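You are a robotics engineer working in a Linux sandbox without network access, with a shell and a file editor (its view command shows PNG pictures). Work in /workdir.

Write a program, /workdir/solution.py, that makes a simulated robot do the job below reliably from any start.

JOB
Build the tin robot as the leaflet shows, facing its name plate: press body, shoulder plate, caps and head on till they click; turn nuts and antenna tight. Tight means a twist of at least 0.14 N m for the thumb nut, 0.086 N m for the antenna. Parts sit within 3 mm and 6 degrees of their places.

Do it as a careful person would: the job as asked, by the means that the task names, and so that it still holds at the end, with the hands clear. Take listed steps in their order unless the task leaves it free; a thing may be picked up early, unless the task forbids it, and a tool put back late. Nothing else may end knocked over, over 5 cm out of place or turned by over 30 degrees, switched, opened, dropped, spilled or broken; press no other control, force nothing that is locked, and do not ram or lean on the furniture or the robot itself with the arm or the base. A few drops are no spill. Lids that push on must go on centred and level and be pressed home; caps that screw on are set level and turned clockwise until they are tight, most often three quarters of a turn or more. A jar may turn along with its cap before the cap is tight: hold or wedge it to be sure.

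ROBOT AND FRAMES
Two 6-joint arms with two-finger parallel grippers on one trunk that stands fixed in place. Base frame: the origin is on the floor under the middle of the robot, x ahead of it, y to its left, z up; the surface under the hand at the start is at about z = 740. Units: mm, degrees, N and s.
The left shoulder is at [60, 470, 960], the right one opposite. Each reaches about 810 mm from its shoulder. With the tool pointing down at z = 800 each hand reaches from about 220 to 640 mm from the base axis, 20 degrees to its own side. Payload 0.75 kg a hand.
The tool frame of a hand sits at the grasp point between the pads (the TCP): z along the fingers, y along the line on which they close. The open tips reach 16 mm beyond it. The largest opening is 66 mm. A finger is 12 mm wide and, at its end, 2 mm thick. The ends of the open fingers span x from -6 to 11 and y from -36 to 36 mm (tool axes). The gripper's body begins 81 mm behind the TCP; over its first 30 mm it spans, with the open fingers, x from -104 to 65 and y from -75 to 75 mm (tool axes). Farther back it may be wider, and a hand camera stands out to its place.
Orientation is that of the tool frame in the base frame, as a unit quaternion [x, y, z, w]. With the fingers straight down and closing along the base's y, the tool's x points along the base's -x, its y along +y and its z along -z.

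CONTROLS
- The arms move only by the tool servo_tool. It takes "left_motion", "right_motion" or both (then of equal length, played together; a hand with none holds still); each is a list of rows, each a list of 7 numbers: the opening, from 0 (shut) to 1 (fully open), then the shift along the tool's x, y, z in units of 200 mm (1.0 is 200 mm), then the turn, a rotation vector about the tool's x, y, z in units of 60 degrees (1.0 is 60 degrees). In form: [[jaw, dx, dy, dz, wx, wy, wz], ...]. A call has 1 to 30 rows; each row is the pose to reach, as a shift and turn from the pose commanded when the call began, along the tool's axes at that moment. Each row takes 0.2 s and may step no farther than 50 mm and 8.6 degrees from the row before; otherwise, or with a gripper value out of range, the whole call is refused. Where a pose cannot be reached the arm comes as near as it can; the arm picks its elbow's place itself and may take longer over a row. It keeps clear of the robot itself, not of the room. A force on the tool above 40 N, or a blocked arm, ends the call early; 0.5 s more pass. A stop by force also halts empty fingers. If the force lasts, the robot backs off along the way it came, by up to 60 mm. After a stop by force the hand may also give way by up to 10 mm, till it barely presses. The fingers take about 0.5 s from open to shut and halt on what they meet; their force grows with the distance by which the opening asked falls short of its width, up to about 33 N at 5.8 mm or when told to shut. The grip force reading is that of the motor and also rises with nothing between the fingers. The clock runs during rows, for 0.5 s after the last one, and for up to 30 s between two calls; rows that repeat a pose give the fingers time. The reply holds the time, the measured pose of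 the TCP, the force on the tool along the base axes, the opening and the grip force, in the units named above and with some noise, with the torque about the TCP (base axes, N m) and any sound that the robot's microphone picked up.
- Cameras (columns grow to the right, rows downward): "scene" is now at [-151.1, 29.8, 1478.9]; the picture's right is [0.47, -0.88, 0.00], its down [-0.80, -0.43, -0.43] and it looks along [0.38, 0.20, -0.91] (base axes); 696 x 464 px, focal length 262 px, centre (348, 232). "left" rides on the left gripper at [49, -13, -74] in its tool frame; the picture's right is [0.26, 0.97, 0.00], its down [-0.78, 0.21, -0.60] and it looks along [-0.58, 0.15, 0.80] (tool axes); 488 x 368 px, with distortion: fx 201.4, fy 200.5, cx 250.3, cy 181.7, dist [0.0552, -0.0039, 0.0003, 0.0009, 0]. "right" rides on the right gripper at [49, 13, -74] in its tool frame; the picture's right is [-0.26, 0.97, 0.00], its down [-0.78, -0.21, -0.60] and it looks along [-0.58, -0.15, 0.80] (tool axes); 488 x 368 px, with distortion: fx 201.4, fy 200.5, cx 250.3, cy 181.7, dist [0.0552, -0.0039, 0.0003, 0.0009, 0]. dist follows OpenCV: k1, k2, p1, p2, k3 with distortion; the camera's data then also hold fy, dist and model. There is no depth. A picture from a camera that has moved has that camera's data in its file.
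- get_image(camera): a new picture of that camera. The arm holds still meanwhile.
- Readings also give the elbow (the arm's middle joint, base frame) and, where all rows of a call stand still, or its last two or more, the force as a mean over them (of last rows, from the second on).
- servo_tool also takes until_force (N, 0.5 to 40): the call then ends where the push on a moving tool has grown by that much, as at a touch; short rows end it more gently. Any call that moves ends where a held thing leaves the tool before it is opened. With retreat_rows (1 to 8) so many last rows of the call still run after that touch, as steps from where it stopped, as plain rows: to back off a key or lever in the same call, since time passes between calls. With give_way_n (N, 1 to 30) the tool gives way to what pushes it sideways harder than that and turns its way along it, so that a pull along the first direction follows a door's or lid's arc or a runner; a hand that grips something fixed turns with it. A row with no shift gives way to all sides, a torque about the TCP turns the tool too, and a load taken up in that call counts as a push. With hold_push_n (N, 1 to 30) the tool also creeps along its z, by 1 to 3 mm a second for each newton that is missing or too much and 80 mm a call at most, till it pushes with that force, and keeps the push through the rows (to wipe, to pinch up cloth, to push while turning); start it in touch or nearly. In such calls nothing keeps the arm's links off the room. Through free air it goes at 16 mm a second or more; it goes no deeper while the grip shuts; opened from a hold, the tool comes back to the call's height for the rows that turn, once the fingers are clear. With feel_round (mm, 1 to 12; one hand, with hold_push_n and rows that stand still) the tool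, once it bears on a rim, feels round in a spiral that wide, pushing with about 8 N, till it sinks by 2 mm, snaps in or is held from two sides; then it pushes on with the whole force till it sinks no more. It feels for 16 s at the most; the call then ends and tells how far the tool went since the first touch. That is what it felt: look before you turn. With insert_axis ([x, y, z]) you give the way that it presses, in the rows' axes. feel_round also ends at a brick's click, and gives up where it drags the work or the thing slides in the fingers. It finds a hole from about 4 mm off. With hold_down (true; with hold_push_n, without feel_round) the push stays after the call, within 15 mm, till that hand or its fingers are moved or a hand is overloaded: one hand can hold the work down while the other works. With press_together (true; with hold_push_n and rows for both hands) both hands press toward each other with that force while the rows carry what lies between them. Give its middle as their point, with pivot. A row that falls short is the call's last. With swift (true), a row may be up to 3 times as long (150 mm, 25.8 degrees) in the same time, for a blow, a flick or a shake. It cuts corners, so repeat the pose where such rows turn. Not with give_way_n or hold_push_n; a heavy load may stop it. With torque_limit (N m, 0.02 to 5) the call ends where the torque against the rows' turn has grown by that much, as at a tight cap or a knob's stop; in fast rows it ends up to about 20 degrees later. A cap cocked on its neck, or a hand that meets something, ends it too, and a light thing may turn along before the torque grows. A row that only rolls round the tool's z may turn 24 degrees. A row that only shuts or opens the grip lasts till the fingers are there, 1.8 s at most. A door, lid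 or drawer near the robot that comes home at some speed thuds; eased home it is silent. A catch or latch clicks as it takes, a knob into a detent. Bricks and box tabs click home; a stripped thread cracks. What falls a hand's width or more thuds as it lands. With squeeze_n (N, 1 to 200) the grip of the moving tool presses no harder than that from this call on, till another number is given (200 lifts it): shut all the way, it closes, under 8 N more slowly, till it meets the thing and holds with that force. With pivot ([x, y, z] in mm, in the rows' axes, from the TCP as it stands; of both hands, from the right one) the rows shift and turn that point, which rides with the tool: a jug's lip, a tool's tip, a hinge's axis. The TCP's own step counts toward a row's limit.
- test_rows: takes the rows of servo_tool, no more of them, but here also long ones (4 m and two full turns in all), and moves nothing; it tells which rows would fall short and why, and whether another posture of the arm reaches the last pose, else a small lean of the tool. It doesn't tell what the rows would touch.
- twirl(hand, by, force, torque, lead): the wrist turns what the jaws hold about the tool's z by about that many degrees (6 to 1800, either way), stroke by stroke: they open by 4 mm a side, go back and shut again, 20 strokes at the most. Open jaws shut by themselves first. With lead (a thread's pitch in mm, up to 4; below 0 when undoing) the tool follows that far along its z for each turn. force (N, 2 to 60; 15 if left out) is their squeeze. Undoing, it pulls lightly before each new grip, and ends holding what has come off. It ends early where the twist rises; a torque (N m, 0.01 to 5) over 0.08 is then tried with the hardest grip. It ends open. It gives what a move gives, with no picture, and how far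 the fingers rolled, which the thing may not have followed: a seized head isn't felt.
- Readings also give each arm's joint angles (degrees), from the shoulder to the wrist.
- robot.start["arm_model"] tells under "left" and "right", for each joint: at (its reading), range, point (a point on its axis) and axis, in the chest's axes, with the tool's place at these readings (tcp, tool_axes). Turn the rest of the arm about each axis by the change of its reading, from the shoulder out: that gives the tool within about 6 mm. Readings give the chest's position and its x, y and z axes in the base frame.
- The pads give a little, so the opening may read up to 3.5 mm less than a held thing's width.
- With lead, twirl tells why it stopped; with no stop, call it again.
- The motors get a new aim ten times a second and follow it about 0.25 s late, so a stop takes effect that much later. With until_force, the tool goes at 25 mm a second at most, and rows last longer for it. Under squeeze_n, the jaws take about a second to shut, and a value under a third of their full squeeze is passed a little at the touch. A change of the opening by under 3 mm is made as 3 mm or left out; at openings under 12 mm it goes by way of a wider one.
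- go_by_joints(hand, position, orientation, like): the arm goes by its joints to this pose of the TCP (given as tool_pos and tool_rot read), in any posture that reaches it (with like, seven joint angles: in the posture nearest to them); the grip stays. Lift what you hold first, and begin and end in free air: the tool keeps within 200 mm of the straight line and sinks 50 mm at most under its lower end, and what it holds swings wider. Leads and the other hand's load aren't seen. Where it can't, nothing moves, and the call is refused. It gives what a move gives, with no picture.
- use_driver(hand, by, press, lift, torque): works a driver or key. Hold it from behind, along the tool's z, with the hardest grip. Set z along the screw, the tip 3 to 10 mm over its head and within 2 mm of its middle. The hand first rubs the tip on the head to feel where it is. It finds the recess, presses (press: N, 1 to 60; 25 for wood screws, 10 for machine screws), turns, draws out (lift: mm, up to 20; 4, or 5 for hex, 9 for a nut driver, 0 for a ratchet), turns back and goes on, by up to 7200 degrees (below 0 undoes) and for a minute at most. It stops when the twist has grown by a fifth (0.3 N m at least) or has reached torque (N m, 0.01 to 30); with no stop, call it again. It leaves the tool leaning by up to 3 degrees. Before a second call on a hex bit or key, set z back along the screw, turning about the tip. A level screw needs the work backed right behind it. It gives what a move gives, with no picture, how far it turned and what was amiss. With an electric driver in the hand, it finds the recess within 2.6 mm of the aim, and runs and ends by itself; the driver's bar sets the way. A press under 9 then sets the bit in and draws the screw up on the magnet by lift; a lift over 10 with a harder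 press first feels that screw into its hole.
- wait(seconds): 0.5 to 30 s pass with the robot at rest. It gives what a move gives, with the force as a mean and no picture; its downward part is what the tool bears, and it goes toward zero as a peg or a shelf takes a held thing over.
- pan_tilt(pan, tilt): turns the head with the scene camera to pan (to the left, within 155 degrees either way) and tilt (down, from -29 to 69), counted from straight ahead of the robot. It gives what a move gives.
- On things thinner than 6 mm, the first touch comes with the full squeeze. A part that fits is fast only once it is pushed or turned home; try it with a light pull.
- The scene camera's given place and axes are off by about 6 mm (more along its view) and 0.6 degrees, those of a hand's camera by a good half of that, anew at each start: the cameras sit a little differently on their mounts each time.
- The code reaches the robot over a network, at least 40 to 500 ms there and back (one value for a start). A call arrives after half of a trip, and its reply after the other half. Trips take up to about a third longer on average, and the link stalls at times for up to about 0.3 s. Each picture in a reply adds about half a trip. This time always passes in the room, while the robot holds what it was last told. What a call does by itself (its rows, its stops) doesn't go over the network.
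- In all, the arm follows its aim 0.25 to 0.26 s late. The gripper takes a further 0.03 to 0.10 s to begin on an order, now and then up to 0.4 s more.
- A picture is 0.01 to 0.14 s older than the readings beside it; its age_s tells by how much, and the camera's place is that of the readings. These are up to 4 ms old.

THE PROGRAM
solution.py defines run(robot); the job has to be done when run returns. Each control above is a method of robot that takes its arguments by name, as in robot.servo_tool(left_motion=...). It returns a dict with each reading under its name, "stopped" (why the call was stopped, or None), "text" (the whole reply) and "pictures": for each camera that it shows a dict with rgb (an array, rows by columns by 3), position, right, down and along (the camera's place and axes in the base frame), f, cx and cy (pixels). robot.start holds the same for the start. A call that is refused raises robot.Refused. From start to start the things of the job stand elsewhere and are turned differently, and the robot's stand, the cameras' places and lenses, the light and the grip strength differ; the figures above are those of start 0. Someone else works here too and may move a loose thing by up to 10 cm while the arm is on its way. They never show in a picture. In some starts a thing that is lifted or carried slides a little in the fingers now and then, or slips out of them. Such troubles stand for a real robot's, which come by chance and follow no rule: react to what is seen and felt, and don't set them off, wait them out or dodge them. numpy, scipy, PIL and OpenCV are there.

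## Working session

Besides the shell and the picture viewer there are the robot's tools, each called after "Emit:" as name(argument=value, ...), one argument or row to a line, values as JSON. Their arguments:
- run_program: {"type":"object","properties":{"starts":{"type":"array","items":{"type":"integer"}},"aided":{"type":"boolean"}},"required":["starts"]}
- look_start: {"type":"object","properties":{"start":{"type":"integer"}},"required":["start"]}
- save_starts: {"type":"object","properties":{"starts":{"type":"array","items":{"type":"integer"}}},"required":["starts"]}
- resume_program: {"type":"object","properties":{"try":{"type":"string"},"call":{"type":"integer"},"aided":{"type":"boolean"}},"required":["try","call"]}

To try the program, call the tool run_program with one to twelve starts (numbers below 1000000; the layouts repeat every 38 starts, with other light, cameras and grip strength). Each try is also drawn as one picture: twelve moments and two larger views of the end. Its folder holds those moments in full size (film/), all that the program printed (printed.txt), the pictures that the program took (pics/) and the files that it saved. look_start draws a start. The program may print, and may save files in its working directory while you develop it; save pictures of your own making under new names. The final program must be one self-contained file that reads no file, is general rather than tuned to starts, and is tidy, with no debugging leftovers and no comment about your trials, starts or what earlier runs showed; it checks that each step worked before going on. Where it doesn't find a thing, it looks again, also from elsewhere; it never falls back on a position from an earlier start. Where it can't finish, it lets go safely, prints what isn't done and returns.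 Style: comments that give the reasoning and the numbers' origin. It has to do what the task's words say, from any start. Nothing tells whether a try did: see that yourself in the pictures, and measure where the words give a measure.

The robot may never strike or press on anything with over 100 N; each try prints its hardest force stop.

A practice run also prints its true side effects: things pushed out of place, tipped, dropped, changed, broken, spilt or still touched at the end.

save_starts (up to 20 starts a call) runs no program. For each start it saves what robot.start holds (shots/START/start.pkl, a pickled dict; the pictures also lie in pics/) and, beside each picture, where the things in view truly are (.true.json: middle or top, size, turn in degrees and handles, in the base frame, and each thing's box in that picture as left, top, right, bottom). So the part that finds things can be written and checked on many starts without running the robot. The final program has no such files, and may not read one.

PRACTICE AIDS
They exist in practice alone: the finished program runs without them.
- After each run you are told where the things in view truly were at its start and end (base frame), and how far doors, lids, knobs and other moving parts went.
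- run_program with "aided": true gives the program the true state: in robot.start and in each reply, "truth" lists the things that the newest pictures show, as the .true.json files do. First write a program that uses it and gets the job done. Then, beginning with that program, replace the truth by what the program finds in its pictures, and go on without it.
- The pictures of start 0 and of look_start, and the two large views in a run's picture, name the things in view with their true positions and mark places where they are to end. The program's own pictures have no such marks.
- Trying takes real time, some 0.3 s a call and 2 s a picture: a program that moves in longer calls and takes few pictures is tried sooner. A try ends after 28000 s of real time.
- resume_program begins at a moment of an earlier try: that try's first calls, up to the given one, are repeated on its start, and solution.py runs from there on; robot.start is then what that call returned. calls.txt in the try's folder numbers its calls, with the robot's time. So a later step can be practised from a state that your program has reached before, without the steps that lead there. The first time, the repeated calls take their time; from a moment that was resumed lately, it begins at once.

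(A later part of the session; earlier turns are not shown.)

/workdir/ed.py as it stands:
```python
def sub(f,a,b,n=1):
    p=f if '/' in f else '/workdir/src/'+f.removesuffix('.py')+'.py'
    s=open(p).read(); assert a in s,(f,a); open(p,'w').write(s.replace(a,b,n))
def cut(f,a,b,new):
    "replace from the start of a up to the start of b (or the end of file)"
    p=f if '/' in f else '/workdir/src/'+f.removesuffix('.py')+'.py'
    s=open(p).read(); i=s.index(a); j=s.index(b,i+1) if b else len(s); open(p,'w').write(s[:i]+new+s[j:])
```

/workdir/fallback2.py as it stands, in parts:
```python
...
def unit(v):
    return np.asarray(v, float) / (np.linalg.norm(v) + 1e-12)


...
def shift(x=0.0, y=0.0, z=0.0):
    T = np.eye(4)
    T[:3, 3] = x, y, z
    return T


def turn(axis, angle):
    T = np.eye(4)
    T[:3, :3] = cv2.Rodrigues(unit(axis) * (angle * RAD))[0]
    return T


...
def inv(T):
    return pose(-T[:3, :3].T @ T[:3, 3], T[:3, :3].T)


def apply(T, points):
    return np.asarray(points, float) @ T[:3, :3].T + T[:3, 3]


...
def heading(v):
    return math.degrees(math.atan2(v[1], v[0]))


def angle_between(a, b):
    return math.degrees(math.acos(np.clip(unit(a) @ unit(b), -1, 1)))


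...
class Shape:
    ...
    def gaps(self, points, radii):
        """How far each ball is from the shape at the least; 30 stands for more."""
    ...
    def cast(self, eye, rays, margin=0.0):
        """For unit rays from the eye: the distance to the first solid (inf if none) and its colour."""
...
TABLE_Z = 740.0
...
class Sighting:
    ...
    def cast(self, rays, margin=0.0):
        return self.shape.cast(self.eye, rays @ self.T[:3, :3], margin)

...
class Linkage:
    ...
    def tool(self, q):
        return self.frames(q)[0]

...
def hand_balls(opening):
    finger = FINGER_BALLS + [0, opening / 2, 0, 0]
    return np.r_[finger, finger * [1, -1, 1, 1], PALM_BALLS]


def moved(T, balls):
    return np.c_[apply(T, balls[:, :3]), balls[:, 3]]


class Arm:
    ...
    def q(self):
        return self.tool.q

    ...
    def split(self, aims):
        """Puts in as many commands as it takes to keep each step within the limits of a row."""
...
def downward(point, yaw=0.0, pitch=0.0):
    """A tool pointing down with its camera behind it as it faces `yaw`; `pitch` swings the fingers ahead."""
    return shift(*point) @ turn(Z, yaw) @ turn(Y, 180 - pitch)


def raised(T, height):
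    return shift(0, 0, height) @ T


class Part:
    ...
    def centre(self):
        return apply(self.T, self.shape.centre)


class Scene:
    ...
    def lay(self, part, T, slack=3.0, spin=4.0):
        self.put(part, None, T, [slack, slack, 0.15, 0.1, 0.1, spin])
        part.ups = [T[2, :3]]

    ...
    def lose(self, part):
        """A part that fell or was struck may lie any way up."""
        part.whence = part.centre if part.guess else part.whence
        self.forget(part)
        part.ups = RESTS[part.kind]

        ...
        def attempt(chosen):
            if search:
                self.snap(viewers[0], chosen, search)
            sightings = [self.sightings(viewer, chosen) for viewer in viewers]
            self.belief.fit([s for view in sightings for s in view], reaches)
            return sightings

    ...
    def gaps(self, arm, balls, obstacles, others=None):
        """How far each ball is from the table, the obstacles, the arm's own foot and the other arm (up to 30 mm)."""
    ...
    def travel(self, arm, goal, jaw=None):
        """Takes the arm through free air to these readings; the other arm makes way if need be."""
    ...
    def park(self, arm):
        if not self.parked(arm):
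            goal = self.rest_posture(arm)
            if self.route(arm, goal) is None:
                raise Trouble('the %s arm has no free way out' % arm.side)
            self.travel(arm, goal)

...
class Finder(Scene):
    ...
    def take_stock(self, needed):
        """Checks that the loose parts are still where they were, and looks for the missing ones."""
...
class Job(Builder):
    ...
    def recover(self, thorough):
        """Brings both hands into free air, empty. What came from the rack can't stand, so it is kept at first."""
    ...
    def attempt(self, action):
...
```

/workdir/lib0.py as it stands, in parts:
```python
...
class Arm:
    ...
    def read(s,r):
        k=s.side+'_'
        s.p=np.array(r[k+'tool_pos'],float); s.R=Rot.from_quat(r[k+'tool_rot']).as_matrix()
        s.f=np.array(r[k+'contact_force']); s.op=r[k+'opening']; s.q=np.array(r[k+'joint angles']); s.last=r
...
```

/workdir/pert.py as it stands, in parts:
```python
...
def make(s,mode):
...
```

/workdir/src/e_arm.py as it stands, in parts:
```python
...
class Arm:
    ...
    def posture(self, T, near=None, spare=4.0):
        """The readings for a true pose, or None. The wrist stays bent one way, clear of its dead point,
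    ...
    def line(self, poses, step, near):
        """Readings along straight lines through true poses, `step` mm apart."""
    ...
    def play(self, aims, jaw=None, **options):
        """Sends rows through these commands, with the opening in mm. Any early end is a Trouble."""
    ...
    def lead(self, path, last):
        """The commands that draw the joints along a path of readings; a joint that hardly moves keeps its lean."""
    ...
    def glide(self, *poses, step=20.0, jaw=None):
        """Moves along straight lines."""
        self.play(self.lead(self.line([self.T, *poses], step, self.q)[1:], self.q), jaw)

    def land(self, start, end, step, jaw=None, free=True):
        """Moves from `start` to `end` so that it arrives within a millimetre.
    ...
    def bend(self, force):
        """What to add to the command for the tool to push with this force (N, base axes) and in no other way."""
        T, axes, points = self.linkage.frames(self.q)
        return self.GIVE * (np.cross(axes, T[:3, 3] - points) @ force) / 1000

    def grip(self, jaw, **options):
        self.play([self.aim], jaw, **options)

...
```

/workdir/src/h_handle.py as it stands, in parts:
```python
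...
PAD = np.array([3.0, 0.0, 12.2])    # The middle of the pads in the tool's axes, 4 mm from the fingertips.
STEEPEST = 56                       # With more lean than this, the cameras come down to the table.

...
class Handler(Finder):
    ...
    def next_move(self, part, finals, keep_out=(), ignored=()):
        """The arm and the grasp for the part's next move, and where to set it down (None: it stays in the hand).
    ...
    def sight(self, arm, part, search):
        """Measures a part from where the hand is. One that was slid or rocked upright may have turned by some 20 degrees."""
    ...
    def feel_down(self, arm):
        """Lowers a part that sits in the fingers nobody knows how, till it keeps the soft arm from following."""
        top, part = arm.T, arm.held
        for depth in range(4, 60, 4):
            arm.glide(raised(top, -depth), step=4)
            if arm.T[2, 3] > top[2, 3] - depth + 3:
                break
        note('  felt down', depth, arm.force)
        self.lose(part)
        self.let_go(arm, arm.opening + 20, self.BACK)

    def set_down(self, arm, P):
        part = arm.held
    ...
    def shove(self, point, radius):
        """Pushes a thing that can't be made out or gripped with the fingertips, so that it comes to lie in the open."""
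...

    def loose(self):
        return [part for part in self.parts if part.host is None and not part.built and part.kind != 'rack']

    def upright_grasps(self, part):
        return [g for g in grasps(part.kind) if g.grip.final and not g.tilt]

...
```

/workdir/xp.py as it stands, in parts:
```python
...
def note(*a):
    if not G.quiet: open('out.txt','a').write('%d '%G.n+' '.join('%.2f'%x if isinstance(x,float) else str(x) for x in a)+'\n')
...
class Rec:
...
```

```bash
cd /workdir && sed -n 199,221p src/f_scene.py; grep -n "    def glide" -A28 src/e_arm.py; grep -n "    def land" -A32 src/e_arm.py;  grep -n "    def cast" -A8 src/a_geom.py | tail -12; sed -n 7,11p src/f_scene.py; grep -n "FINGER_BALLS =" -A4 src/e_arm.py
```

```text
    def obstacles(self, skip=()):
        return [(part.T, part.shape) for part in self.parts
                if part not in skip and not isinstance(part.host, Arm)] + self.fixtures

    def load(self, arm):
        """The balls of what the arm holds, in the tool's axes."""
        return moved(inv(arm.T) @ arm.held.T, arm.held.shape.balls) if arm.held else np.zeros((0, 4))

    def gaps(self, arm, balls, obstacles, others=None):
        """How far each ball is from the table, the obstacles, the arm's own foot and the other arm (up to 30 mm)."""
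        P, r = balls[:, :3], balls[:, 3]
        gaps = np.minimum(P[:, 2] - TABLE_Z - r, 30)
        for T, shape in obstacles:
            gaps = np.minimum(gaps, shape.gaps(apply(inv(T), P), r))
        foot = np.linalg.norm(P[:, :2] - arm.linkage.shoulder[:2], axis=1) - r - 110
        gaps = np.minimum(gaps, np.where(r < Arm.GIRTH, np.maximum(foot, P[:, 2] - r - arm.linkage.shoulder[2] - 50), 30))
        if others is None:
            others = np.r_[arm.other.balls(), moved(arm.other.T, self.load(arm.other))]
        if len(others):
            # The robot refuses moves that bring its arms within some 20 mm of each other.
            gaps = np.minimum(gaps, (cdist(P, others[:, :3]) - others[:, 3]).min(1) - r - 20)
        return gaps

219:    def glide(self, *poses, step=20.0, jaw=None):
220-        """Moves along straight lines."""
221-        self.play(self.lead(self.line([self.T, *poses], step, self.q)[1:], self.q), jaw)
222-
223-    def land(self, start, end, step, jaw=None, free=True):
224-        """Moves from `start` to `end` so that it arrives within a millimetre.
225-
226-        A joint stops anywhere within its band of friction, unless it is drawn there from a known side.
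227-        So every joint is first wound back beyond that band. A landing in free air also teaches the bias."""
228-        path = self.line([start, end], step, self.q)
229-        travel = path[-1] - path[0]
230-        self.lean = np.where(np.abs(travel) > [0.5, 0.1, 0.1, 0.5, 0.5, 0.5], np.sign(travel), [1, 1, 1, 1, 0, 1])
231-        back = self.command(path[0], -self.lean) - self.lean * np.maximum(0.3 - 0.3 * np.abs(travel), 0)
232-        self.play([back, back] + [self.command(q, self.lean) for q in path[1:]], jaw)
233-        if free and self.sure:
234-            self.bias += 0.3 * np.clip(self.q - path[-1], -0.4, 0.4)
235-
236-    def bend(self, force):
237-        """What to add to the command for the tool to push with this force (N, base axes) and in no other way."""
238-        T, axes, points = self.linkage.frames(self.q)
239-        return self.GIVE * (np.cross(axes, T[:3, 3] - points) @ force) / 1000
240-
241-    def grip(self, jaw, **options):
242-        self.play([self.aim], jaw, **options)
243-
244-    def roll(self, by, rate, **options):
245-        """Turns the wrist alone, clockwise by so many degrees, `rate` to a row. Returns whether it was stopped."""
246-        count = max(math.ceil(abs(by) / rate), 1)
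247-        rows = [[self.jaw / self.FULL, 0, 0, 0, 0, 0, float(by * k / count / 60)] for k in range(1, count + 1)]
223:    def land(self, start, end, step, jaw=None, free=True):
224-        """Moves from `start` to `end` so that it arrives within a millimetre.
225-
226-        A joint stops anywhere within its band of friction, unless it is drawn there from a known side.
227-        So every joint is first wound back beyond that band. A landing in free air also teaches the bias."""
228-        path = self.line([start, end], step, self.q)
229-        travel = path[-1] - path[0]
230-        self.lean = np.where(np.abs(travel) > [0.5, 0.1, 0.1, 0.5, 0.5, 0.5], np.sign(travel), [1, 1, 1, 1, 0, 1])
231-        back = self.command(path[0], -self.lean) - self.lean * np.maximum(0.3 - 0.3 * np.abs(travel), 0)
232-        self.play([back, back] + [self.command(q, self.lean) for q in path[1:]], jaw)
233-        if free and self.sure:
234-            self.bias += 0.3 * np.clip(self.q - path[-1], -0.4, 0.4)
235-
236-    def bend(self, force):
237-        """What to add to the command for the tool to push with this force (N, base axes) and in no other way."""
238-        T, axes, points = self.linkage.frames(self.q)
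239-        return self.GIVE * (np.cross(axes, T[:3, 3] - points) @ force) / 1000
240-
241-    def grip(self, jaw, **options):
242-        self.play([self.aim], jaw, **options)
243-
244-    def roll(self, by, rate, **options):
245-        """Turns the wrist alone, clockwise by so many degrees, `rate` to a row. Returns whether it was stopped."""
246-        count = max(math.ceil(abs(by) / rate), 1)
247-        rows = [[self.jaw / self.FULL, 0, 0, 0, 0, 0, float(by * k / count / 60)] for k in range(1, count + 1)]
248-        self.call('servo_tool', **{self.side + '_motion': rows}, **options)
249-        self.aim = self.aim + [0, 0, 0, 0, 0, by * self.linkage.sign]
250-        if self.stopped:
251-            self.lose_aim()
252-        return bool(self.stopped)
219:    def cast(self, eye, rays, margin=0.0):
220-        """For unit rays from the eye: the distance to the first solid (inf if none) and its colour."""
221-        depth, colour = np.full(len(rays), np.inf), np.zeros(len(rays), int)
222-        to_centre = self.centre - eye
223-        near = np.flatnonzero(to_centre @ to_centre - (rays @ to_centre) ** 2 < (self.radius + abs(margin)) ** 2)
224-        if len(near):
225-            rate = rays[near] @ self.planes[:, :3].T
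226-            rate[np.abs(rate) < 1e-9] = 1e-9
227-            t = (margin - self.planes @ np.r_[eye, 1]) / rate
def downward(point, yaw=0.0, pitch=0.0):
    """A tool pointing down with its camera behind it as it faces `yaw`; `pitch` swings the fingers ahead."""
    return shift(*point) @ turn(Z, yaw) @ turn(Y, 180 - pitch)


27:FINGER_BALLS = finger_balls()
28-# The rail, the large camera, the small camera and the motors, each about 5 mm over size.
29-PALM_BALLS = np.array([(x, y, -99, 24) for x in (-16, 16) for y in (-55, -28, 0, 28, 55)]
30-                      + [(-80, 0, -112, 36), (-48, 0, -128, 30), (52, -11, -84, 20), (52, 11, -84, 20),
31-                         (0, 0, -138, 42), (0, 0, -178, 42)], float)
```

```bash
cd /workdir && python - <<'EOF'
from ed import *
sub('src/h_handle.py','''    def loose(self):
''','''    def rake_from(self, part):
        """An arm, and a pose in which its shut fingertips rest on a level spot of the part's top; None if there is none."""
        eye, ticks = part.centre + 2000 * Z, np.arange(-48, 49, 3.0)
        rays = np.array([unit([x, y, -2000]) for x, y in product(ticks, ticks)])
        depth = part.shape.cast(apply(inv(part.T), eye), rays @ part.T[:3, :3])[0]
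        tops = eye + rays * np.minimum(depth, 2100)[:, None]
        level = ndimage.morphological_gradient(tops[:, 2].reshape(len(ticks), -1), 3).ravel() < 2.5
        # The nearer the spot is to the part's middle, the less the part turns.
        tops = sorted(tops[level & np.isfinite(depth)], key=lambda top: np.linalg.norm((top - part.centre)[:2]))
        obstacles = self.obstacles([part])
        for top, arm, pitch, yaw in product(tops, self.arms, (35, 45, 52), (0, -20, 20)):
            T = downward(top, heading(top - arm.linkage.shoulder) + yaw, pitch) @ shift(-8.6, 0, -16.2)
            way = [arm.posture(U) for U in (T, raised(T, 30), self.drawn_in(arm, T))]
            if arm.held or any(q is None for q in way):
                continue
            balls = [arm.balls(q, jaw) for q, jaw in zip(way, (0, Arm.FULL, 0))]
            if (part.shape.gaps(apply(inv(part.T), balls[0][:, :3]), balls[0][:, 3]).min() > -3
                    and self.gaps(arm, np.concatenate(balls), obstacles, ()).min() > 4):
                return arm, T
        return None

    def drawn_in(self, arm, T):
        return shift(*(45 * unit((arm.linkage.shoulder - T[:3, 3]) * [1, 1, 0]))) @ T

    def rake(self, part, arm, T):
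        """Draws a part that is too far for any grasp nearer, with 5 N on its top; the fingers grip better than the table."""
        planned = part.centre
        self.park(arm.other)
        self.travel(arm, arm.posture(raised(T, 30)), Arm.FULL)
        self.sight(arm, part, 24)
        T = shift(*(part.centre - planned)) @ T
        note('rake', part.kind, arm.side, part.centre, T[:3, 3], T[:3, 2])
        arm.grip(0)
        arm.land(raised(T, 20), T, 4, free=False)
        arm.play([aim + arm.bend(-5 * Z) for aim in arm.lead(arm.line([T, self.drawn_in(arm, T)], 4, arm.q), arm.q)])
        note('  raked', arm.T[:3, 3] - T[:3, 3], arm.force)
        self.lose(part)
        arm.glide(raised(arm.T, 45))

    def dislodge(self, part):
        """Changes how a part lies that no hand can get at, after which it has to be found anew."""
        far = min(np.linalg.norm((part.centre - arm.linkage.shoulder)[:2]) for arm in self.arms) > 640
        if far and (start := self.rake_from(part)):
            self.rake(part, *start)
        else:
            self.lose(part)
            self.shove(part.whence, part.shape.radius)
        part.misses = 0

    def loose(self):
''')
sub('src/h_handle.py','''                    self.lose(part)
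                    self.shove(part.whence, part.shape.radius)
                    part.misses = 0
''','''                    self.dislodge(part)
''')
EOF
grep -n "    def lead" -A22 src/e_arm.py; cat > t4.py <<'EOF'
from pert import *
for s,k in ((2,'leg'),(7,'head'),(12,'arm'),(18,'antenna'),(1,'crown'),(8,'nut'),(6,'body')):
    sc=make(s,0)
    p=max((p for p in sc.parts if p.kind==k),key=lambda p:min(np.linalg.norm(p.centre-a.linkage.shoulder) for a in sc.arms))
    a=min(sc.arms,key=lambda a:np.linalg.norm(p.centre-a.linkage.shoulder)); v=unit((p.centre-a.linkage.shoulder)*[1,1,0]); T0=p.T; o=[]
    for d in (0,8,16,24,32,45):
        sc.lay(p,shift(*(d*v))@T0); t0=time.time(); r=sc.rake_from(p)
        o.append('%d:%s%s(%.1fs)'%(d,'G' if sc.next_move(p,sc.upright_grasps(p)) else '-','R' if r else '-',time.time()-t0))
    print(s,k,*o,flush=True)
EOF
python t4.py
```

```text
210:    def lead(self, path, last):
211-        """The commands that draw the joints along a path of readings; a joint that hardly moves keeps its lean."""
212-        aims = []
213-        for q in path:
214-            moving = np.abs(q - last) > 0.15
215-            self.lean, last = np.where(moving, np.sign(q - last), self.lean), np.where(moving, q, last)
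216-            aims.append(self.command(q, self.lean))
217-        return aims
218-
219-    def glide(self, *poses, step=20.0, jaw=None):
220-        """Moves along straight lines."""
221-        self.play(self.lead(self.line([self.T, *poses], step, self.q)[1:], self.q), jaw)
222-
223-    def land(self, start, end, step, jaw=None, free=True):
224-        """Moves from `start` to `end` so that it arrives within a millimetre.
225-
226-        A joint stops anywhere within its band of friction, unless it is drawn there from a known side.
227-        So every joint is first wound back beyond that band. A landing in free air also teaches the bias."""
228-        path = self.line([start, end], step, self.q)
229-        travel = path[-1] - path[0]
230-        self.lean = np.where(np.abs(travel) > [0.5, 0.1, 0.1, 0.5, 0.5, 0.5], np.sign(travel), [1, 1, 1, 1, 0, 1])
231-        back = self.command(path[0], -self.lean) - self.lean * np.maximum(0.3 - 0.3 * np.abs(travel), 0)
232-        self.play([back, back] + [self.command(q, self.lean) for q in path[1:]], jaw)
2 leg 0:G-(1.0s) 8:--(0.6s) 16:--(0.6s) 24:--(0.5s) 32:--(0.5s) 45:--(0.5s)
7 head 0:GR(0.2s) 8:GR(0.1s) 16:-R(0.2s) 24:-R(0.3s) 32:--(0.6s) 45:--(0.6s)
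12 arm 0:GR(0.2s) 8:GR(0.2s) 16:-R(0.1s) 24:-R(0.1s) 32:-R(0.1s) 45:--(0.5s)
18 antenna 0:GR(0.2s) 8:-R(0.0s) 16:-R(0.0s) 24:-R(0.0s) 32:--(0.1s) 45:--(0.1s)
1 crown 0:GR(0.3s) 8:GR(0.1s) 16:GR(0.1s) 24:GR(0.1s) 32:GR(0.1s) 45:GR(0.1s)
8 nut 0:GR(0.5s) 8:GR(0.2s) 16:GR(0.2s) 24:GR(0.1s) 32:GR(0.1s) 45:--(0.7s)
6 body 0:GR(0.2s) 8:GR(0.1s) 16:GR(0.1s) 24:GR(0.1s) 32:GR(0.1s) 45:GR(0.1s)
```

```bash
cd /workdir && cat > t5.py <<'EOF'
from pert import *
sc=make(2,0); arm=sc.left
p=max((p for p in sc.parts if p.kind=='leg'),key=lambda p:p.centre[0]); v=unit((p.centre-arm.linkage.shoulder)*[1,1,0])
print(p.centre,p.shape.high,arm.tool.value[:12]); obstacles=sc.obstacles([p])
for d,pitch in product((0,-4,-8,-12),(52,55,58)):
    top=p.centre*[1,1,0]+[0,0,740+p.shape.high[2]]+d*v
    T = downward(top, heading(top - arm.linkage.shoulder), pitch) @ shift(-8.6, 0, -16.2)
    for sp in (4,1):
        way = [arm.posture(U,None,sp) for U in (T, raised(T, 30), sc.drawn_in(arm, T))]
        print(d,pitch,sp,[q is not None and q[1:3].round().tolist() for q in way],end=' | ')
    if all(q is not None for q in way):
        balls = [arm.balls(q, jaw) for q, jaw in zip(way, (0, Arm.FULL, 0))]
        print('%.1f %.1f'%(p.shape.gaps(apply(inv(p.T), balls[0][:, :3]), balls[0][:, 3]).min(),sc.gaps(arm, np.concatenate(balls), obstacles, ()).min()),end='')
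    print()
EOF
python t5.py
```

```text
[671.    47.   763.25] [11.93 11.93 46.  ] [ 0.29  0.07  0.21 -1.56 -0.35  2.22 -3.38  1.96  1.82  0.11 -0.04 -0.07]
0 52 4 [[67.0, 42.0], [64.0, 42.0], False] | 0 52 1 [[67.0, 42.0], [64.0, 42.0], [56.0, 65.0]] | 0.2 24.0
0 55 4 [[66.0, 46.0], [62.0, 47.0], False] | 0 55 1 [[66.0, 46.0], [62.0, 47.0], False] | 
0 58 4 [False, False, False] | 0 58 1 [[65.0, 50.0], [61.0, 51.0], False] | 
-4 52 4 [[66.0, 44.0], [62.0, 45.0], False] | -4 52 1 [[66.0, 44.0], [62.0, 45.0], [55.0, 67.0]] | 0.2 22.6
-4 55 4 [[65.0, 48.0], [61.0, 49.0], False] | -4 55 1 [[65.0, 48.0], [61.0, 49.0], False] | 
-4 58 4 [False, False, False] | -4 58 1 [[64.0, 52.0], [60.0, 53.0], False] | 
-8 52 4 [[64.0, 47.0], [61.0, 48.0], False] | -8 52 1 [[64.0, 47.0], [61.0, 48.0], False] | 
-8 55 4 [False, [60.0, 52.0], False] | -8 55 1 [[63.0, 51.0], [60.0, 52.0], False] | 
-8 58 4 [False, False, False] | -8 58 1 [False, [59.0, 55.0], False] | 
-12 52 4 [[63.0, 49.0], [60.0, 50.0], False] | -12 52 1 [[63.0, 49.0], [60.0, 50.0], False] | 
-12 55 4 [False, [59.0, 54.0], False] | -12 55 1 [[62.0, 53.0], [59.0, 54.0], False] | 
-12 58 4 [False, False, False] | -12 58 1 [False, [58.0, 57.0], False] | 
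```

```bash
cd /workdir && python - <<'EOF'
from ed import *
sub('src/h_handle.py','''    def drawn_in(self, arm, T):
        return shift(*(45 * unit((arm.linkage.shoulder - T[:3, 3]) * [1, 1, 0]))) @ T
''','''    def drawn_in(self, arm, T):
        """Where a raking hand ends: 45 mm nearer, and steeper, which keeps the wrist clear of its dead point."""
        return shift(*(45 * unit((arm.linkage.shoulder - T[:3, 3]) * [1, 1, 0]))) @ T @ CORNER @ turn(Y, 10) @ inv(CORNER)
''')
sub('src/h_handle.py','''        for top, arm, pitch, yaw in product(tops, self.arms, (35, 45, 52), (0, -20, 20)):
            T = downward(top, heading(top - arm.linkage.shoulder) + yaw, pitch) @ shift(-8.6, 0, -16.2)
''','''        for top, arm, pitch, yaw in product(tops, self.arms, (35, 45, 52, 57), (0, -20, 20)):
            T = downward(top, heading(top - arm.linkage.shoulder) + yaw, pitch) @ inv(CORNER)
''')
sub('src/h_handle.py','''STEEPEST = 56  ''','''CORNER = shift(8.6, 0, 16.2)        # The corner of the fingertips that is lowest when the hand reaches far out.
STEEPEST = 56  ''')
EOF
python t4.py | head -4; cat > solution.py <<'EOF'
import sys; sys.path.insert(0,'/workdir')
from xp import *
def run(robot):
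    sc=Job(Rec(robot)); n=int(os.getcwd().split('start')[-1])%38
    sc.attempt(lambda: sc.take_stock(sc.kit))
    def far(p): return min(np.linalg.norm((p.centre-a.linkage.shoulder)[:2]) for a in sc.arms)
    for p in sorted(sc.loose(),key=far)[::-1][:4]:
        if far(p)<650: continue
        try:
            was=far(p),p.T[2,:3].round(1); r=sc.rake_from(p)
            if not r: note('RESULT no rake',p.kind,was); continue
            sc.rake(p,*r); sc.take_stock([p])
            note('RESULT',p.kind,was,'->',p.guess and (far(p),p.T[2,:3].round(1),bool(sc.next_move(p,sc.upright_grasps(p)))))
        except Trouble as e: note('RESULT trouble',p.kind,e); sc.recover(True)
EOF
python -c "print([ (n,n%38) for n in (4258,4263,4268,4274)])"
```

```text
2 leg 0:GR(0.9s) 8:-R(0.5s) 16:-R(0.5s) 24:--(0.6s) 32:--(0.6s) 45:--(0.6s)
7 head 0:GR(0.2s) 8:GR(0.1s) 16:-R(0.1s) 24:-R(0.1s) 32:-R(0.3s) 45:--(0.8s)
12 arm 0:GR(0.2s) 8:GR(0.1s) 16:-R(0.1s) 24:-R(0.1s) 32:-R(0.2s) 45:-R(0.5s)
18 antenna 0:GR(0.2s) 8:-R(0.0s) 16:-R(0.1s) 24:-R(0.0s) 32:--(0.1s) 45:--(0.1s)
[(4258, 2), (4263, 7), (4268, 12), (4274, 18)]Traceback (most recent call last):
  File "/workdir/t4.py", line 9, in <module>
    print(s,k,*o,flush=True)
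    ~~~~~^^^^^^^^^^^^^^^^^^^
BrokenPipeError: [Errno 32] Broken pipe
Exception ignored on flushing sys.stdout:
BrokenPipeError: [Errno 32] Broken pipe
```

Emit:
run_program(
  starts=[4258,4263,4268,4274],
  aided=true,
)

```text
start 4258: the program ran to its end; ended at 248 s after 140 calls; force stops 0; side effects: none; picture: runs/078_start4258/film.png
truly, at the start (base frame, mm): robot stand middle [475.0, 29.0, 790.0], turned -95.0 degrees; robot foot middle [522.0, 264.0, 748.0], turned -156.0 degrees; robot leg middle [671.0, 47.0, 763.0], turned -9.0 degrees; robot foot middle [592.0, 347.0, 748.0], turned -48.0 degrees; robot leg middle [516.0, 180.0, 763.0], turned -92.0 degrees; hip plate middle [430.0, 351.0, 745.0], turned -161.0 degrees; spring motor middle [699.0, 303.0, 757.0], turned 168.0 degrees; chest panel middle [605.0, 250.0, 761.0], turned -82.0 degrees; winding key middle [615.0, 177.0, 763.0], turned -82.0 degrees; robot arm middle [568.0, -372.0, 748.0], turned 58.0 degrees; robot arm middle [396.0, -356.0, 748.0], turned -167.0 degrees; neck ring middle [363.0, 76.0, 745.0], turned -170.0 degrees; crown disc middle [485.0, -180.0, 745.0], turned -145.0 degrees; thumb nut middle [605.0, -55.0, 747.0], turned -95.0 degrees; thumb nut middle [333.0, 11.0, 747.0], turned -154.0 degrees; robot body middle [599.0, 529.0, 768.0], turned 73.0 degrees
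truly, at the end (base frame, mm): robot stand middle [475.0, 29.0, 790.0], turned -95.0 degrees; robot foot middle [522.0, 264.0, 748.0], turned -156.0 degrees; robot leg middle [651.0, 59.0, 751.0], turned 57.0 degrees; robot foot middle [592.0, 347.0, 748.0], turned -48.0 degrees; robot leg middle [516.0, 180.0, 763.0], turned -92.0 degrees; hip plate middle [430.0, 351.0, 745.0], turned -161.0 degrees; spring motor middle [684.0, 311.0, 757.0], turned 167.0 degrees; chest panel middle [605.0, 250.0, 761.0], turned -82.0 degrees; winding key middle [615.0, 177.0, 763.0], turned -82.0 degrees; robot arm middle [568.0, -372.0, 748.0], turned 58.0 degrees; robot arm middle [396.0, -356.0, 748.0], turned -167.0 degrees; neck ring middle [363.0, 76.0, 745.0], turned -170.0 degrees; crown disc middle [485.0, -180.0, 745.0], turned -145.0 degrees; thumb nut middle [567.0, -81.0, 747.0], turned -91.0 degrees; thumb nut middle [333.0, 11.0, 747.0], turned -154.0 degrees; robot body middle [599.0, 529.0, 768.0], turned 73.0 degrees

start 4263: the program ran to its end; ended at 273 s after 128 calls; force stops 0; side effects: none; picture: runs/078_start4263/film.png
truly, at the start (base frame, mm): robot stand middle [494.0, 29.0, 790.0], turned -95.0 degrees; robot foot middle [645.0, 115.0, 748.0], turned -168.0 degrees; robot leg middle [591.0, 557.0, 763.0], turned 84.0 degrees; robot foot middle [475.0, 275.0, 748.0], turned 143.0 degrees; robot leg middle [306.0, 232.0, 763.0], turned -13.0 degrees; hip plate middle [377.0, 465.0, 745.0], turned 167.0 degrees; spring motor middle [415.0, 152.0, 757.0], turned 80.0 degrees; chest panel middle [646.0, 368.0, 761.0], turned -97.0 degrees; winding key middle [638.0, 295.0, 763.0], turned -97.0 degrees; robot arm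 middle [618.0, -103.0, 748.0], turned 89.0 degrees; robot arm middle [539.0, -406.0, 748.0], turned 145.0 degrees; neck ring middle [332.0, 22.0, 745.0], turned 103.0 degrees; crown disc middle [499.0, -123.0, 745.0], turned -106.0 degrees; thumb nut middle [625.0, 37.0, 747.0], turned 141.0 degrees; thumb nut middle [502.0, 147.0, 747.0], turned 96.0 degrees; robot body middle [510.0, 410.0, 768.0], turned 3.0 degrees
truly, at the end (base frame, mm): robot stand middle [494.0, 29.0, 790.0], turned -95.0 degrees; robot foot middle [610.0, 136.0, 748.0], turned -169.0 degrees; robot leg middle [591.0, 557.0, 763.0], turned 84.0 degrees; robot foot middle [475.0, 275.0, 748.0], turned 143.0 degrees; robot leg middle [306.0, 232.0, 763.0], turned -13.0 degrees; hip plate middle [377.0, 465.0, 745.0], turned 167.0 degrees; spring motor middle [415.0, 152.0, 757.0], turned 80.0 degrees; chest panel middle [646.0, 368.0, 761.0], turned -97.0 degrees; winding key middle [638.0, 295.0, 763.0], turned -97.0 degrees; robot arm middle [602.0, -115.0, 748.0], turned 83.0 degrees; robot arm middle [539.0, -406.0, 748.0], turned 145.0 degrees; neck ring middle [332.0, 22.0, 745.0], turned 103.0 degrees; crown disc middle [499.0, -123.0, 745.0], turned -106.0 degrees; thumb nut middle [588.0, 66.0, 747.0], turned 146.0 degrees; thumb nut middle [502.0, 147.0, 747.0], turned 96.0 degrees; robot body middle [510.0, 410.0, 768.0], turned 3.0 degrees

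start 4268: the program ran to its end; ended at 154 s after 94 calls; force stops 0; side effects: none; picture: runs/078_start4268/film.png
truly, at the start (base frame, mm): robot stand middle [420.0, -56.0, 790.0], turned -54.0 degrees; robot foot middle [580.0, 170.0, 748.0], turned -20.0 degrees; robot leg middle [635.0, 473.0, 763.0], turned 151.0 degrees; robot foot middle [342.0, 334.0, 748.0], turned -8.0 degrees; robot leg middle [603.0, 69.0, 763.0], turned 25.0 degrees; hip plate middle [414.0, 322.0, 745.0], turned -82.0 degrees; spring motor middle [325.0, 459.0, 757.0], turned -171.0 degrees; chest panel middle [602.0, 336.0, 761.0], turned -81.0 degrees; winding key middle [614.0, 263.0, 763.0], turned -81.0 degrees; robot arm middle [611.0, -18.0, 748.0], turned -166.0 degrees; robot arm middle [681.0, -218.0, 748.0], turned 136.0 degrees; neck ring middle [509.0, -265.0, 745.0], turned -66.0 degrees; crown disc middle [505.0, 156.0, 745.0], turned 159.0 degrees; thumb nut middle [511.0, 80.0, 747.0], turned 173.0 degrees; robot body middle [333.0, 555.0, 768.0], turned -151.0 degrees; shoulder plate middle [345.0, 178.0, 758.0], turned -52.0 degrees
truly, at the end (base frame, mm): robot stand middle [420.0, -56.0, 790.0], turned -54.0 degrees; robot foot middle [580.0, 170.0, 748.0], turned -20.0 degrees; robot leg middle [635.0, 473.0, 763.0], turned 151.0 degrees; robot foot middle [342.0, 334.0, 748.0], turned -8.0 degrees; robot leg middle [586.0, 86.0, 751.0], turned 51.0 degrees; hip plate middle [414.0, 322.0, 745.0], turned -82.0 degrees; spring motor middle [325.0, 459.0, 757.0], turned -171.0 degrees; winding key middle [614.0, 263.0, 763.0], turned -81.0 degrees; robot arm middle [611.0, -19.0, 748.0], turned -166.0 degrees; robot arm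 middle [671.0, -221.0, 748.0], turned 140.0 degrees; neck ring middle [509.0, -265.0, 745.0], turned -66.0 degrees; crown disc middle [505.0, 156.0, 745.0], turned 159.0 degrees; thumb nut middle [511.0, 80.0, 747.0], turned 173.0 degrees; robot body middle [333.0, 555.0, 768.0], turned -151.0 degrees; shoulder plate middle [345.0, 178.0, 758.0], turned -52.0 degrees; shoulder cap middle [578.0, -123.0, 747.0], turned 51.0 degrees

start 4274: the program ran to its end; ended at 108 s after 62 calls; force stops 0; side effects: none; picture: runs/078_start4274/film.png
truly, at the start (base frame, mm): robot stand middle [561.0, 66.0, 790.0], turned -83.0 degrees; robot foot middle [339.0, 163.0, 748.0], turned 14.0 degrees; robot leg middle [453.0, 372.0, 763.0], turned 165.0 degrees; robot foot middle [393.0, 393.0, 748.0], turned -156.0 degrees; robot leg middle [453.0, 230.0, 763.0], turned 172.0 degrees; hip plate middle [539.0, 425.0, 745.0], turned -144.0 degrees; spring motor middle [436.0, 69.0, 757.0], turned 96.0 degrees; chest panel middle [603.0, 296.0, 761.0], turned -91.0 degrees; winding key middle [603.0, 222.0, 763.0], turned -91.0 degrees; robot arm middle [507.0, -244.0, 748.0], turned 67.0 degrees; robot arm middle [392.0, -400.0, 748.0], turned 170.0 degrees; neck ring middle [603.0, -193.0, 745.0], turned 179.0 degrees; crown disc middle [598.0, -353.0, 745.0], turned -173.0 degrees; thumb nut middle [404.0, 249.0, 747.0], turned -171.0 degrees; thumb nut middle [526.0, 286.0, 747.0], turned -38.0 degrees; robot body middle [461.0, -104.0, 768.0], turned -33.0 degrees
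truly, at the end (base frame, mm): robot stand middle [561.0, 66.0, 790.0], turned -83.0 degrees; robot foot middle [339.0, 163.0, 748.0], turned 14.0 degrees; robot leg middle [453.0, 372.0, 763.0], turned 165.0 degrees; robot foot middle [393.0, 393.0, 748.0], turned -156.0 degrees; robot leg middle [453.0, 230.0, 763.0], turned 172.0 degrees; hip plate middle [539.0, 425.0, 745.0], turned -144.0 degrees; spring motor middle [436.0, 69.0, 757.0], turned 96.0 degrees; chest panel middle [603.0, 296.0, 761.0], turned -91.0 degrees; winding key middle [603.0, 222.0, 763.0], turned -91.0 degrees; robot arm middle [507.0, -244.0, 748.0], turned 67.0 degrees; robot arm middle [392.0, -400.0, 748.0], turned 170.0 degrees; neck ring middle [603.0, -193.0, 745.0], turned 179.0 degrees; crown disc middle [598.0, -353.0, 745.0], turned -173.0 degrees; thumb nut middle [404.0, 249.0, 747.0], turned -171.0 degrees; thumb nut middle [526.0, 286.0, 747.0], turned -38.0 degrees; robot body middle [461.0, -104.0, 768.0], turned -33.0 degrees
```

```bash
cd /workdir && cp final.py solution.py; grep -h "RESULT\|rake\|stopped\|thud" runs/078_start*/out.txt | sed 's/np.float64//g; s/array//g; s/  */ /g' | cut -c1-170
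```

```text
54 rake leg left [669.8 49.33 763.27] [663.65 53.58 802.77] [ 0.65 -0.45 -0.62]
57 raked [-36.92 27.35 -3.8 ] [ 6.8 -4.2 -2.6]
66 RESULT leg ((740.873670826195), ([-0., 0., 1.])) -> ((716.7338531708901), ([ 0., 1., -0.]), True)
69 rake cap right [ 672.76 -130.96 747.83] [ 670.8 -132.05 773.87] [ 0.5 0.28 -0.82]
72 raked [-39.51 -23.2 -5.75] [ 5.2 3.9 -3.3]
95 RESULT cap ((699.9512948005753), ([0., 0., 1.])) -> ((686.2144629020074), ([0., 1., 0.]), True)
97 rake nut right [601.95 -52.8 747.03] [600.17 -54.17 772.03] [ 0.45 0.35 -0.82]
100 raked [-35.32 -25. -0.46] [ 7.9 6.5 -2.3]
124 RESULT nut ((683.812908572981), ([0., 0., 1.])) -> ((635.7190051296421), ([0., 1., 0.]), True)
127 rake motor left [696.32 305.64 757.09] [694.14 306.2 792.19] [ 0.56 -0.14 -0.82]
130 raked [-42.62 12.27 -4.03] [ 6.8 -1.6 -3. ]
140 RESULT motor ((657.0791717064016), ([-0., -0., 1.])) -> ((639.9130182030875), ([ 0., -0., 1.]), True)
69 rake head right [641.1 -26.64 760.86] [636.83 -29.9 799.2 ] [ 0.56 0.43 -0.71]
72 raked [-34.82 -24.33 1.72] [ 9.6 7.2 -1.7]
82 RESULT head ((732.0551965526774), ([-0., 1., -0.])) -> ((719.5684080308498), ([-0., 1., -0.]), True)
85 rake nut left [625.05 43.24 747.21] [620.99 49.51 770.76] [ 0.43 -0.66 -0.62]
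88 raked [-34.73 25.12 0.3 ] [ 7.7 -4.4 -5. ]
97 RESULT nut ((708.5501421895444), ([0., 0., 1.])) -> ((661.2954872422282), ([ 0., -0., 1.]), True)
99 rake foot left [644.21 121.2 748.32] [642.28 122.35 774.08] [ 0.49 -0.29 -0.82]
102 raked [-37.09 20.12 1.19] [10.1 -4.8 -1.5]
112 RESULT foot ((680.6458185300263), ([-0., -0., 1.])) -> ((639.9615573731877), ([-0., -0., 1.]), True)
115 rake arm right [618.32 -96.73 747.87] [616.45 -97.98 773.16] [ 0.48 0.32 -0.82]
118 raked [-37.1 -23.37 -2.66] [ 9. 5.7 -4.1]
128 RESULT arm ((671.858933967198), ([0., 0., 1.])) -> ((651.8606174587464), ([0., 0., 1.]), True)
50 rake arm right [621.85 -16.72 747.93] [617.67 -20.09 772.55] [ 0.55 0.44 -0.71]
53 raked [-34.07 -29.64 -4.74] [ 7.2 6.7 -4.2]
63 RESULT arm ((722.055820471965), ([-0., 0., 1.])) -> ((722.3858383117695), ([-0., 0., 1.]), True)
65 rake arm right [ 693.3 -217.27 747.88] [ 691.21 -218.1 773.17] [ 0.53 0.21 -0.82]
68 raked [-42.64 -14.92 -3.82] [ 7.5 2.2 -4.1]
77 RESULT arm ((682.2852395894213), ([-0., 0., 1.])) -> ((671.7593529816879), ([-0., -0., 1.]), True)
81 rake leg left [612.41 72.12 763.26] [610.59 73.43 804.21] [ 0.47 -0.34 -0.82]
84 raked [-37.61 24.96 -3.55] [ 7.6 -4.7 -2.9]
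94 RESULT leg ((681.3887346422683), ([-0., -0., 1.])) -> ((657.2211897095412), ([0., 1., 0.]), True)
50 rake antenna right [ 713.86 -222.21 747.28] [ 711.77 -211.1 775.89] [ 0.53 0.21 -0.82]
53 raked [-41.93 -13.21 -3.06] [12.5 6. -3. ]
62 RESULT antenna ((699.2129750027707), ([ 0. , 1. , -0.1])) -> ((690.8803381600868), ([-0. , 1. , -0.1]), True)
```

```bash
cd /workdir && python - <<'EOF'
s=open('src/h_handle.py').read()
a=s.index('    def rake_from'); b=s.index('    def drawn_in')
s=s[:a]+'''    def rake_from(self, part):
        """An arm, and a pose in which its shut fingers rest on the part: behind its far edge if they reach so far,
        or else on its top. Returns None if they don't reach it at all."""
        obstacles, heights = self.obstacles([part]), np.arange(3.0, 85, 1.5)
        for beyond, arm, pitch, yaw in product(range(60, -45, -3), self.arms, (35, 45, 52, 57), (0, -20, 20)):
            way = (part.centre - arm.linkage.shoulder) * [1, 1, 0]
            if arm.held or np.linalg.norm(way) + beyond > 770:
                continue
            T = downward([*(part.centre + beyond * unit(way))[:2], TABLE_Z], heading(way) + yaw, pitch) @ inv(CORNER)
            balls = np.concatenate([moved(inv(part.T) @ raised(T, height), hand_balls(0)) for height in heights])
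            touching = part.shape.gaps(balls[:, :3], balls[:, 3]).reshape(len(heights), -1).min(1) < 0
            T = raised(T, heights[touching].max(initial=0))
            postures = [arm.posture(U) for U in (T, raised(T, 30), self.drawn_in(arm, T))]
            if touching.any() and all(q is not None for q in postures):
                balls = np.concatenate([arm.balls(q, jaw) for q, jaw in zip(postures, (0, Arm.FULL, 0))])
                if self.gaps(arm, balls, obstacles, ()).min() > 4:
                    return arm, T
        return None

'''+s[b:]
s=s.replace('"""Draws a part that is too far for any grasp nearer, with 5 N on its top; the fingers grip better than the table."""','"""Draws a part that is too far for any grasp nearer, with the fingers bearing on it by 5 N."""')
open('src/h_handle.py','w').write(s)
EOF
cat > t4.py <<'EOF'
from pert import *
for s,k in ((2,'leg'),(7,'head'),(12,'arm'),(18,'antenna'),(8,'nut'),(6,'body')):
    sc=make(s,0)
    p=max((p for p in sc.parts if p.kind==k),key=lambda p:min(np.linalg.norm(p.centre-a.linkage.shoulder) for a in sc.arms))
    a=min(sc.arms,key=lambda a:np.linalg.norm(p.centre-a.linkage.shoulder)); v=unit((p.centre-a.linkage.shoulder)*[1,1,0]); T0=p.T; o=[]
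    for d in (0,8,16,24,32):
        sc.lay(p,shift(*(d*v))@T0); t0=time.time(); r=sc.rake_from(p)
        c=r and (r[1]@CORNER)[:3,3]
        o.append('%d:%s(%.1fs)'%(d,'b%.0f h%.0f p%.0f'%((c-p.centre)@unit((p.centre-r[0].linkage.shoulder)*[1,1,0]),c[2]-740,angle_between(-r[1][:3,2],Z)) if r else '-',time.time()-t0))
    print(s,k,*o,sep=' | ',flush=True)
EOF
python t4.py
```

```text
2 | leg | 0:b9 h45 p57(0.3s) | 8:b3 h45 p57(0.3s) | 16:b-6 h45 p57(0.3s) | 24:-(0.7s) | 32:-(0.6s)
7 | head | 0:b21 h40 p52(0.2s) | 8:b12 h40 p52(0.3s) | 16:b3 h40 p52(0.3s) | 24:b-3 h40 p52(0.3s) | 32:b-12 h40 p52(0.4s)
12 | arm | 0:b12 h9 p45(0.9s) | 8:b15 h9 p52(0.7s) | 16:b9 h12 p52(0.8s) | 24:b0 h14 p52(0.9s) | 32:b-9 h9 p52(1.0s)
18 | antenna | 0:b30 h4 p52(0.4s) | 8:b24 h6 p52(0.5s) | 16:b18 h9 p52(0.4s) | 24:b6 h6 p52(0.5s) | 32:b0 h8 p52(0.5s)
8 | nut | 0:b27 h6 p57(0.7s) | 8:b21 h9 p57(0.8s) | 16:b12 h12 p45(0.9s) | 24:b15 h10 p52(0.7s) | 32:b9 h14 p52(0.7s)
6 | body | 0:b60 h38 p35(0.0s) | 8:b60 h38 p35(0.0s) | 16:b60 h40 p45(0.0s) | 24:b60 h40 p45(0.0s) | 32:b60 h40 p45(0.0s)
```

```bash
cd /workdir && grep -n "def rake_from" -A3 src/h_handle.py && cat > raketest.py <<'EOF'
import sys; sys.path.insert(0,'/workdir')
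from xp import *
def run(robot):
    sc=Job(Rec(robot)); n=int(os.getcwd().split('start')[-1])%38
    sc.attempt(lambda: sc.take_stock(sc.kit))
    def far(p): return round(min(np.linalg.norm((p.centre-a.linkage.shoulder)[:2]) for a in sc.arms))
    for p in sorted(sc.loose(),key=far)[::-1][:3]:
        if far(p)<650: continue
        try:
            was=far(p),p.T[2,:3].round(1); r=sc.rake_from(p)
            if not r: note('RESULT no rake',p.kind,was); continue
            sc.rake(p,*r); sc.take_stock([p])
            note('RESULT',p.kind,was,'->',p.guess and (far(p),p.T[2,:3].round(1),bool(sc.next_move(p,sc.upright_grasps(p)))))
        except Trouble as e: note('RESULT trouble',p.kind,e); sc.recover(True)
EOF
cp raketest.py solution.py
```

```text
434:    def rake_from(self, part):
435-        """An arm, and a pose in which its shut fingers rest on the part: behind its far edge if they reach so far,
436-        or else on its top. Returns None if they don't reach it at all."""
437-        obstacles, heights = self.obstacles([part]), np.arange(3.0, 85, 1.5)
```

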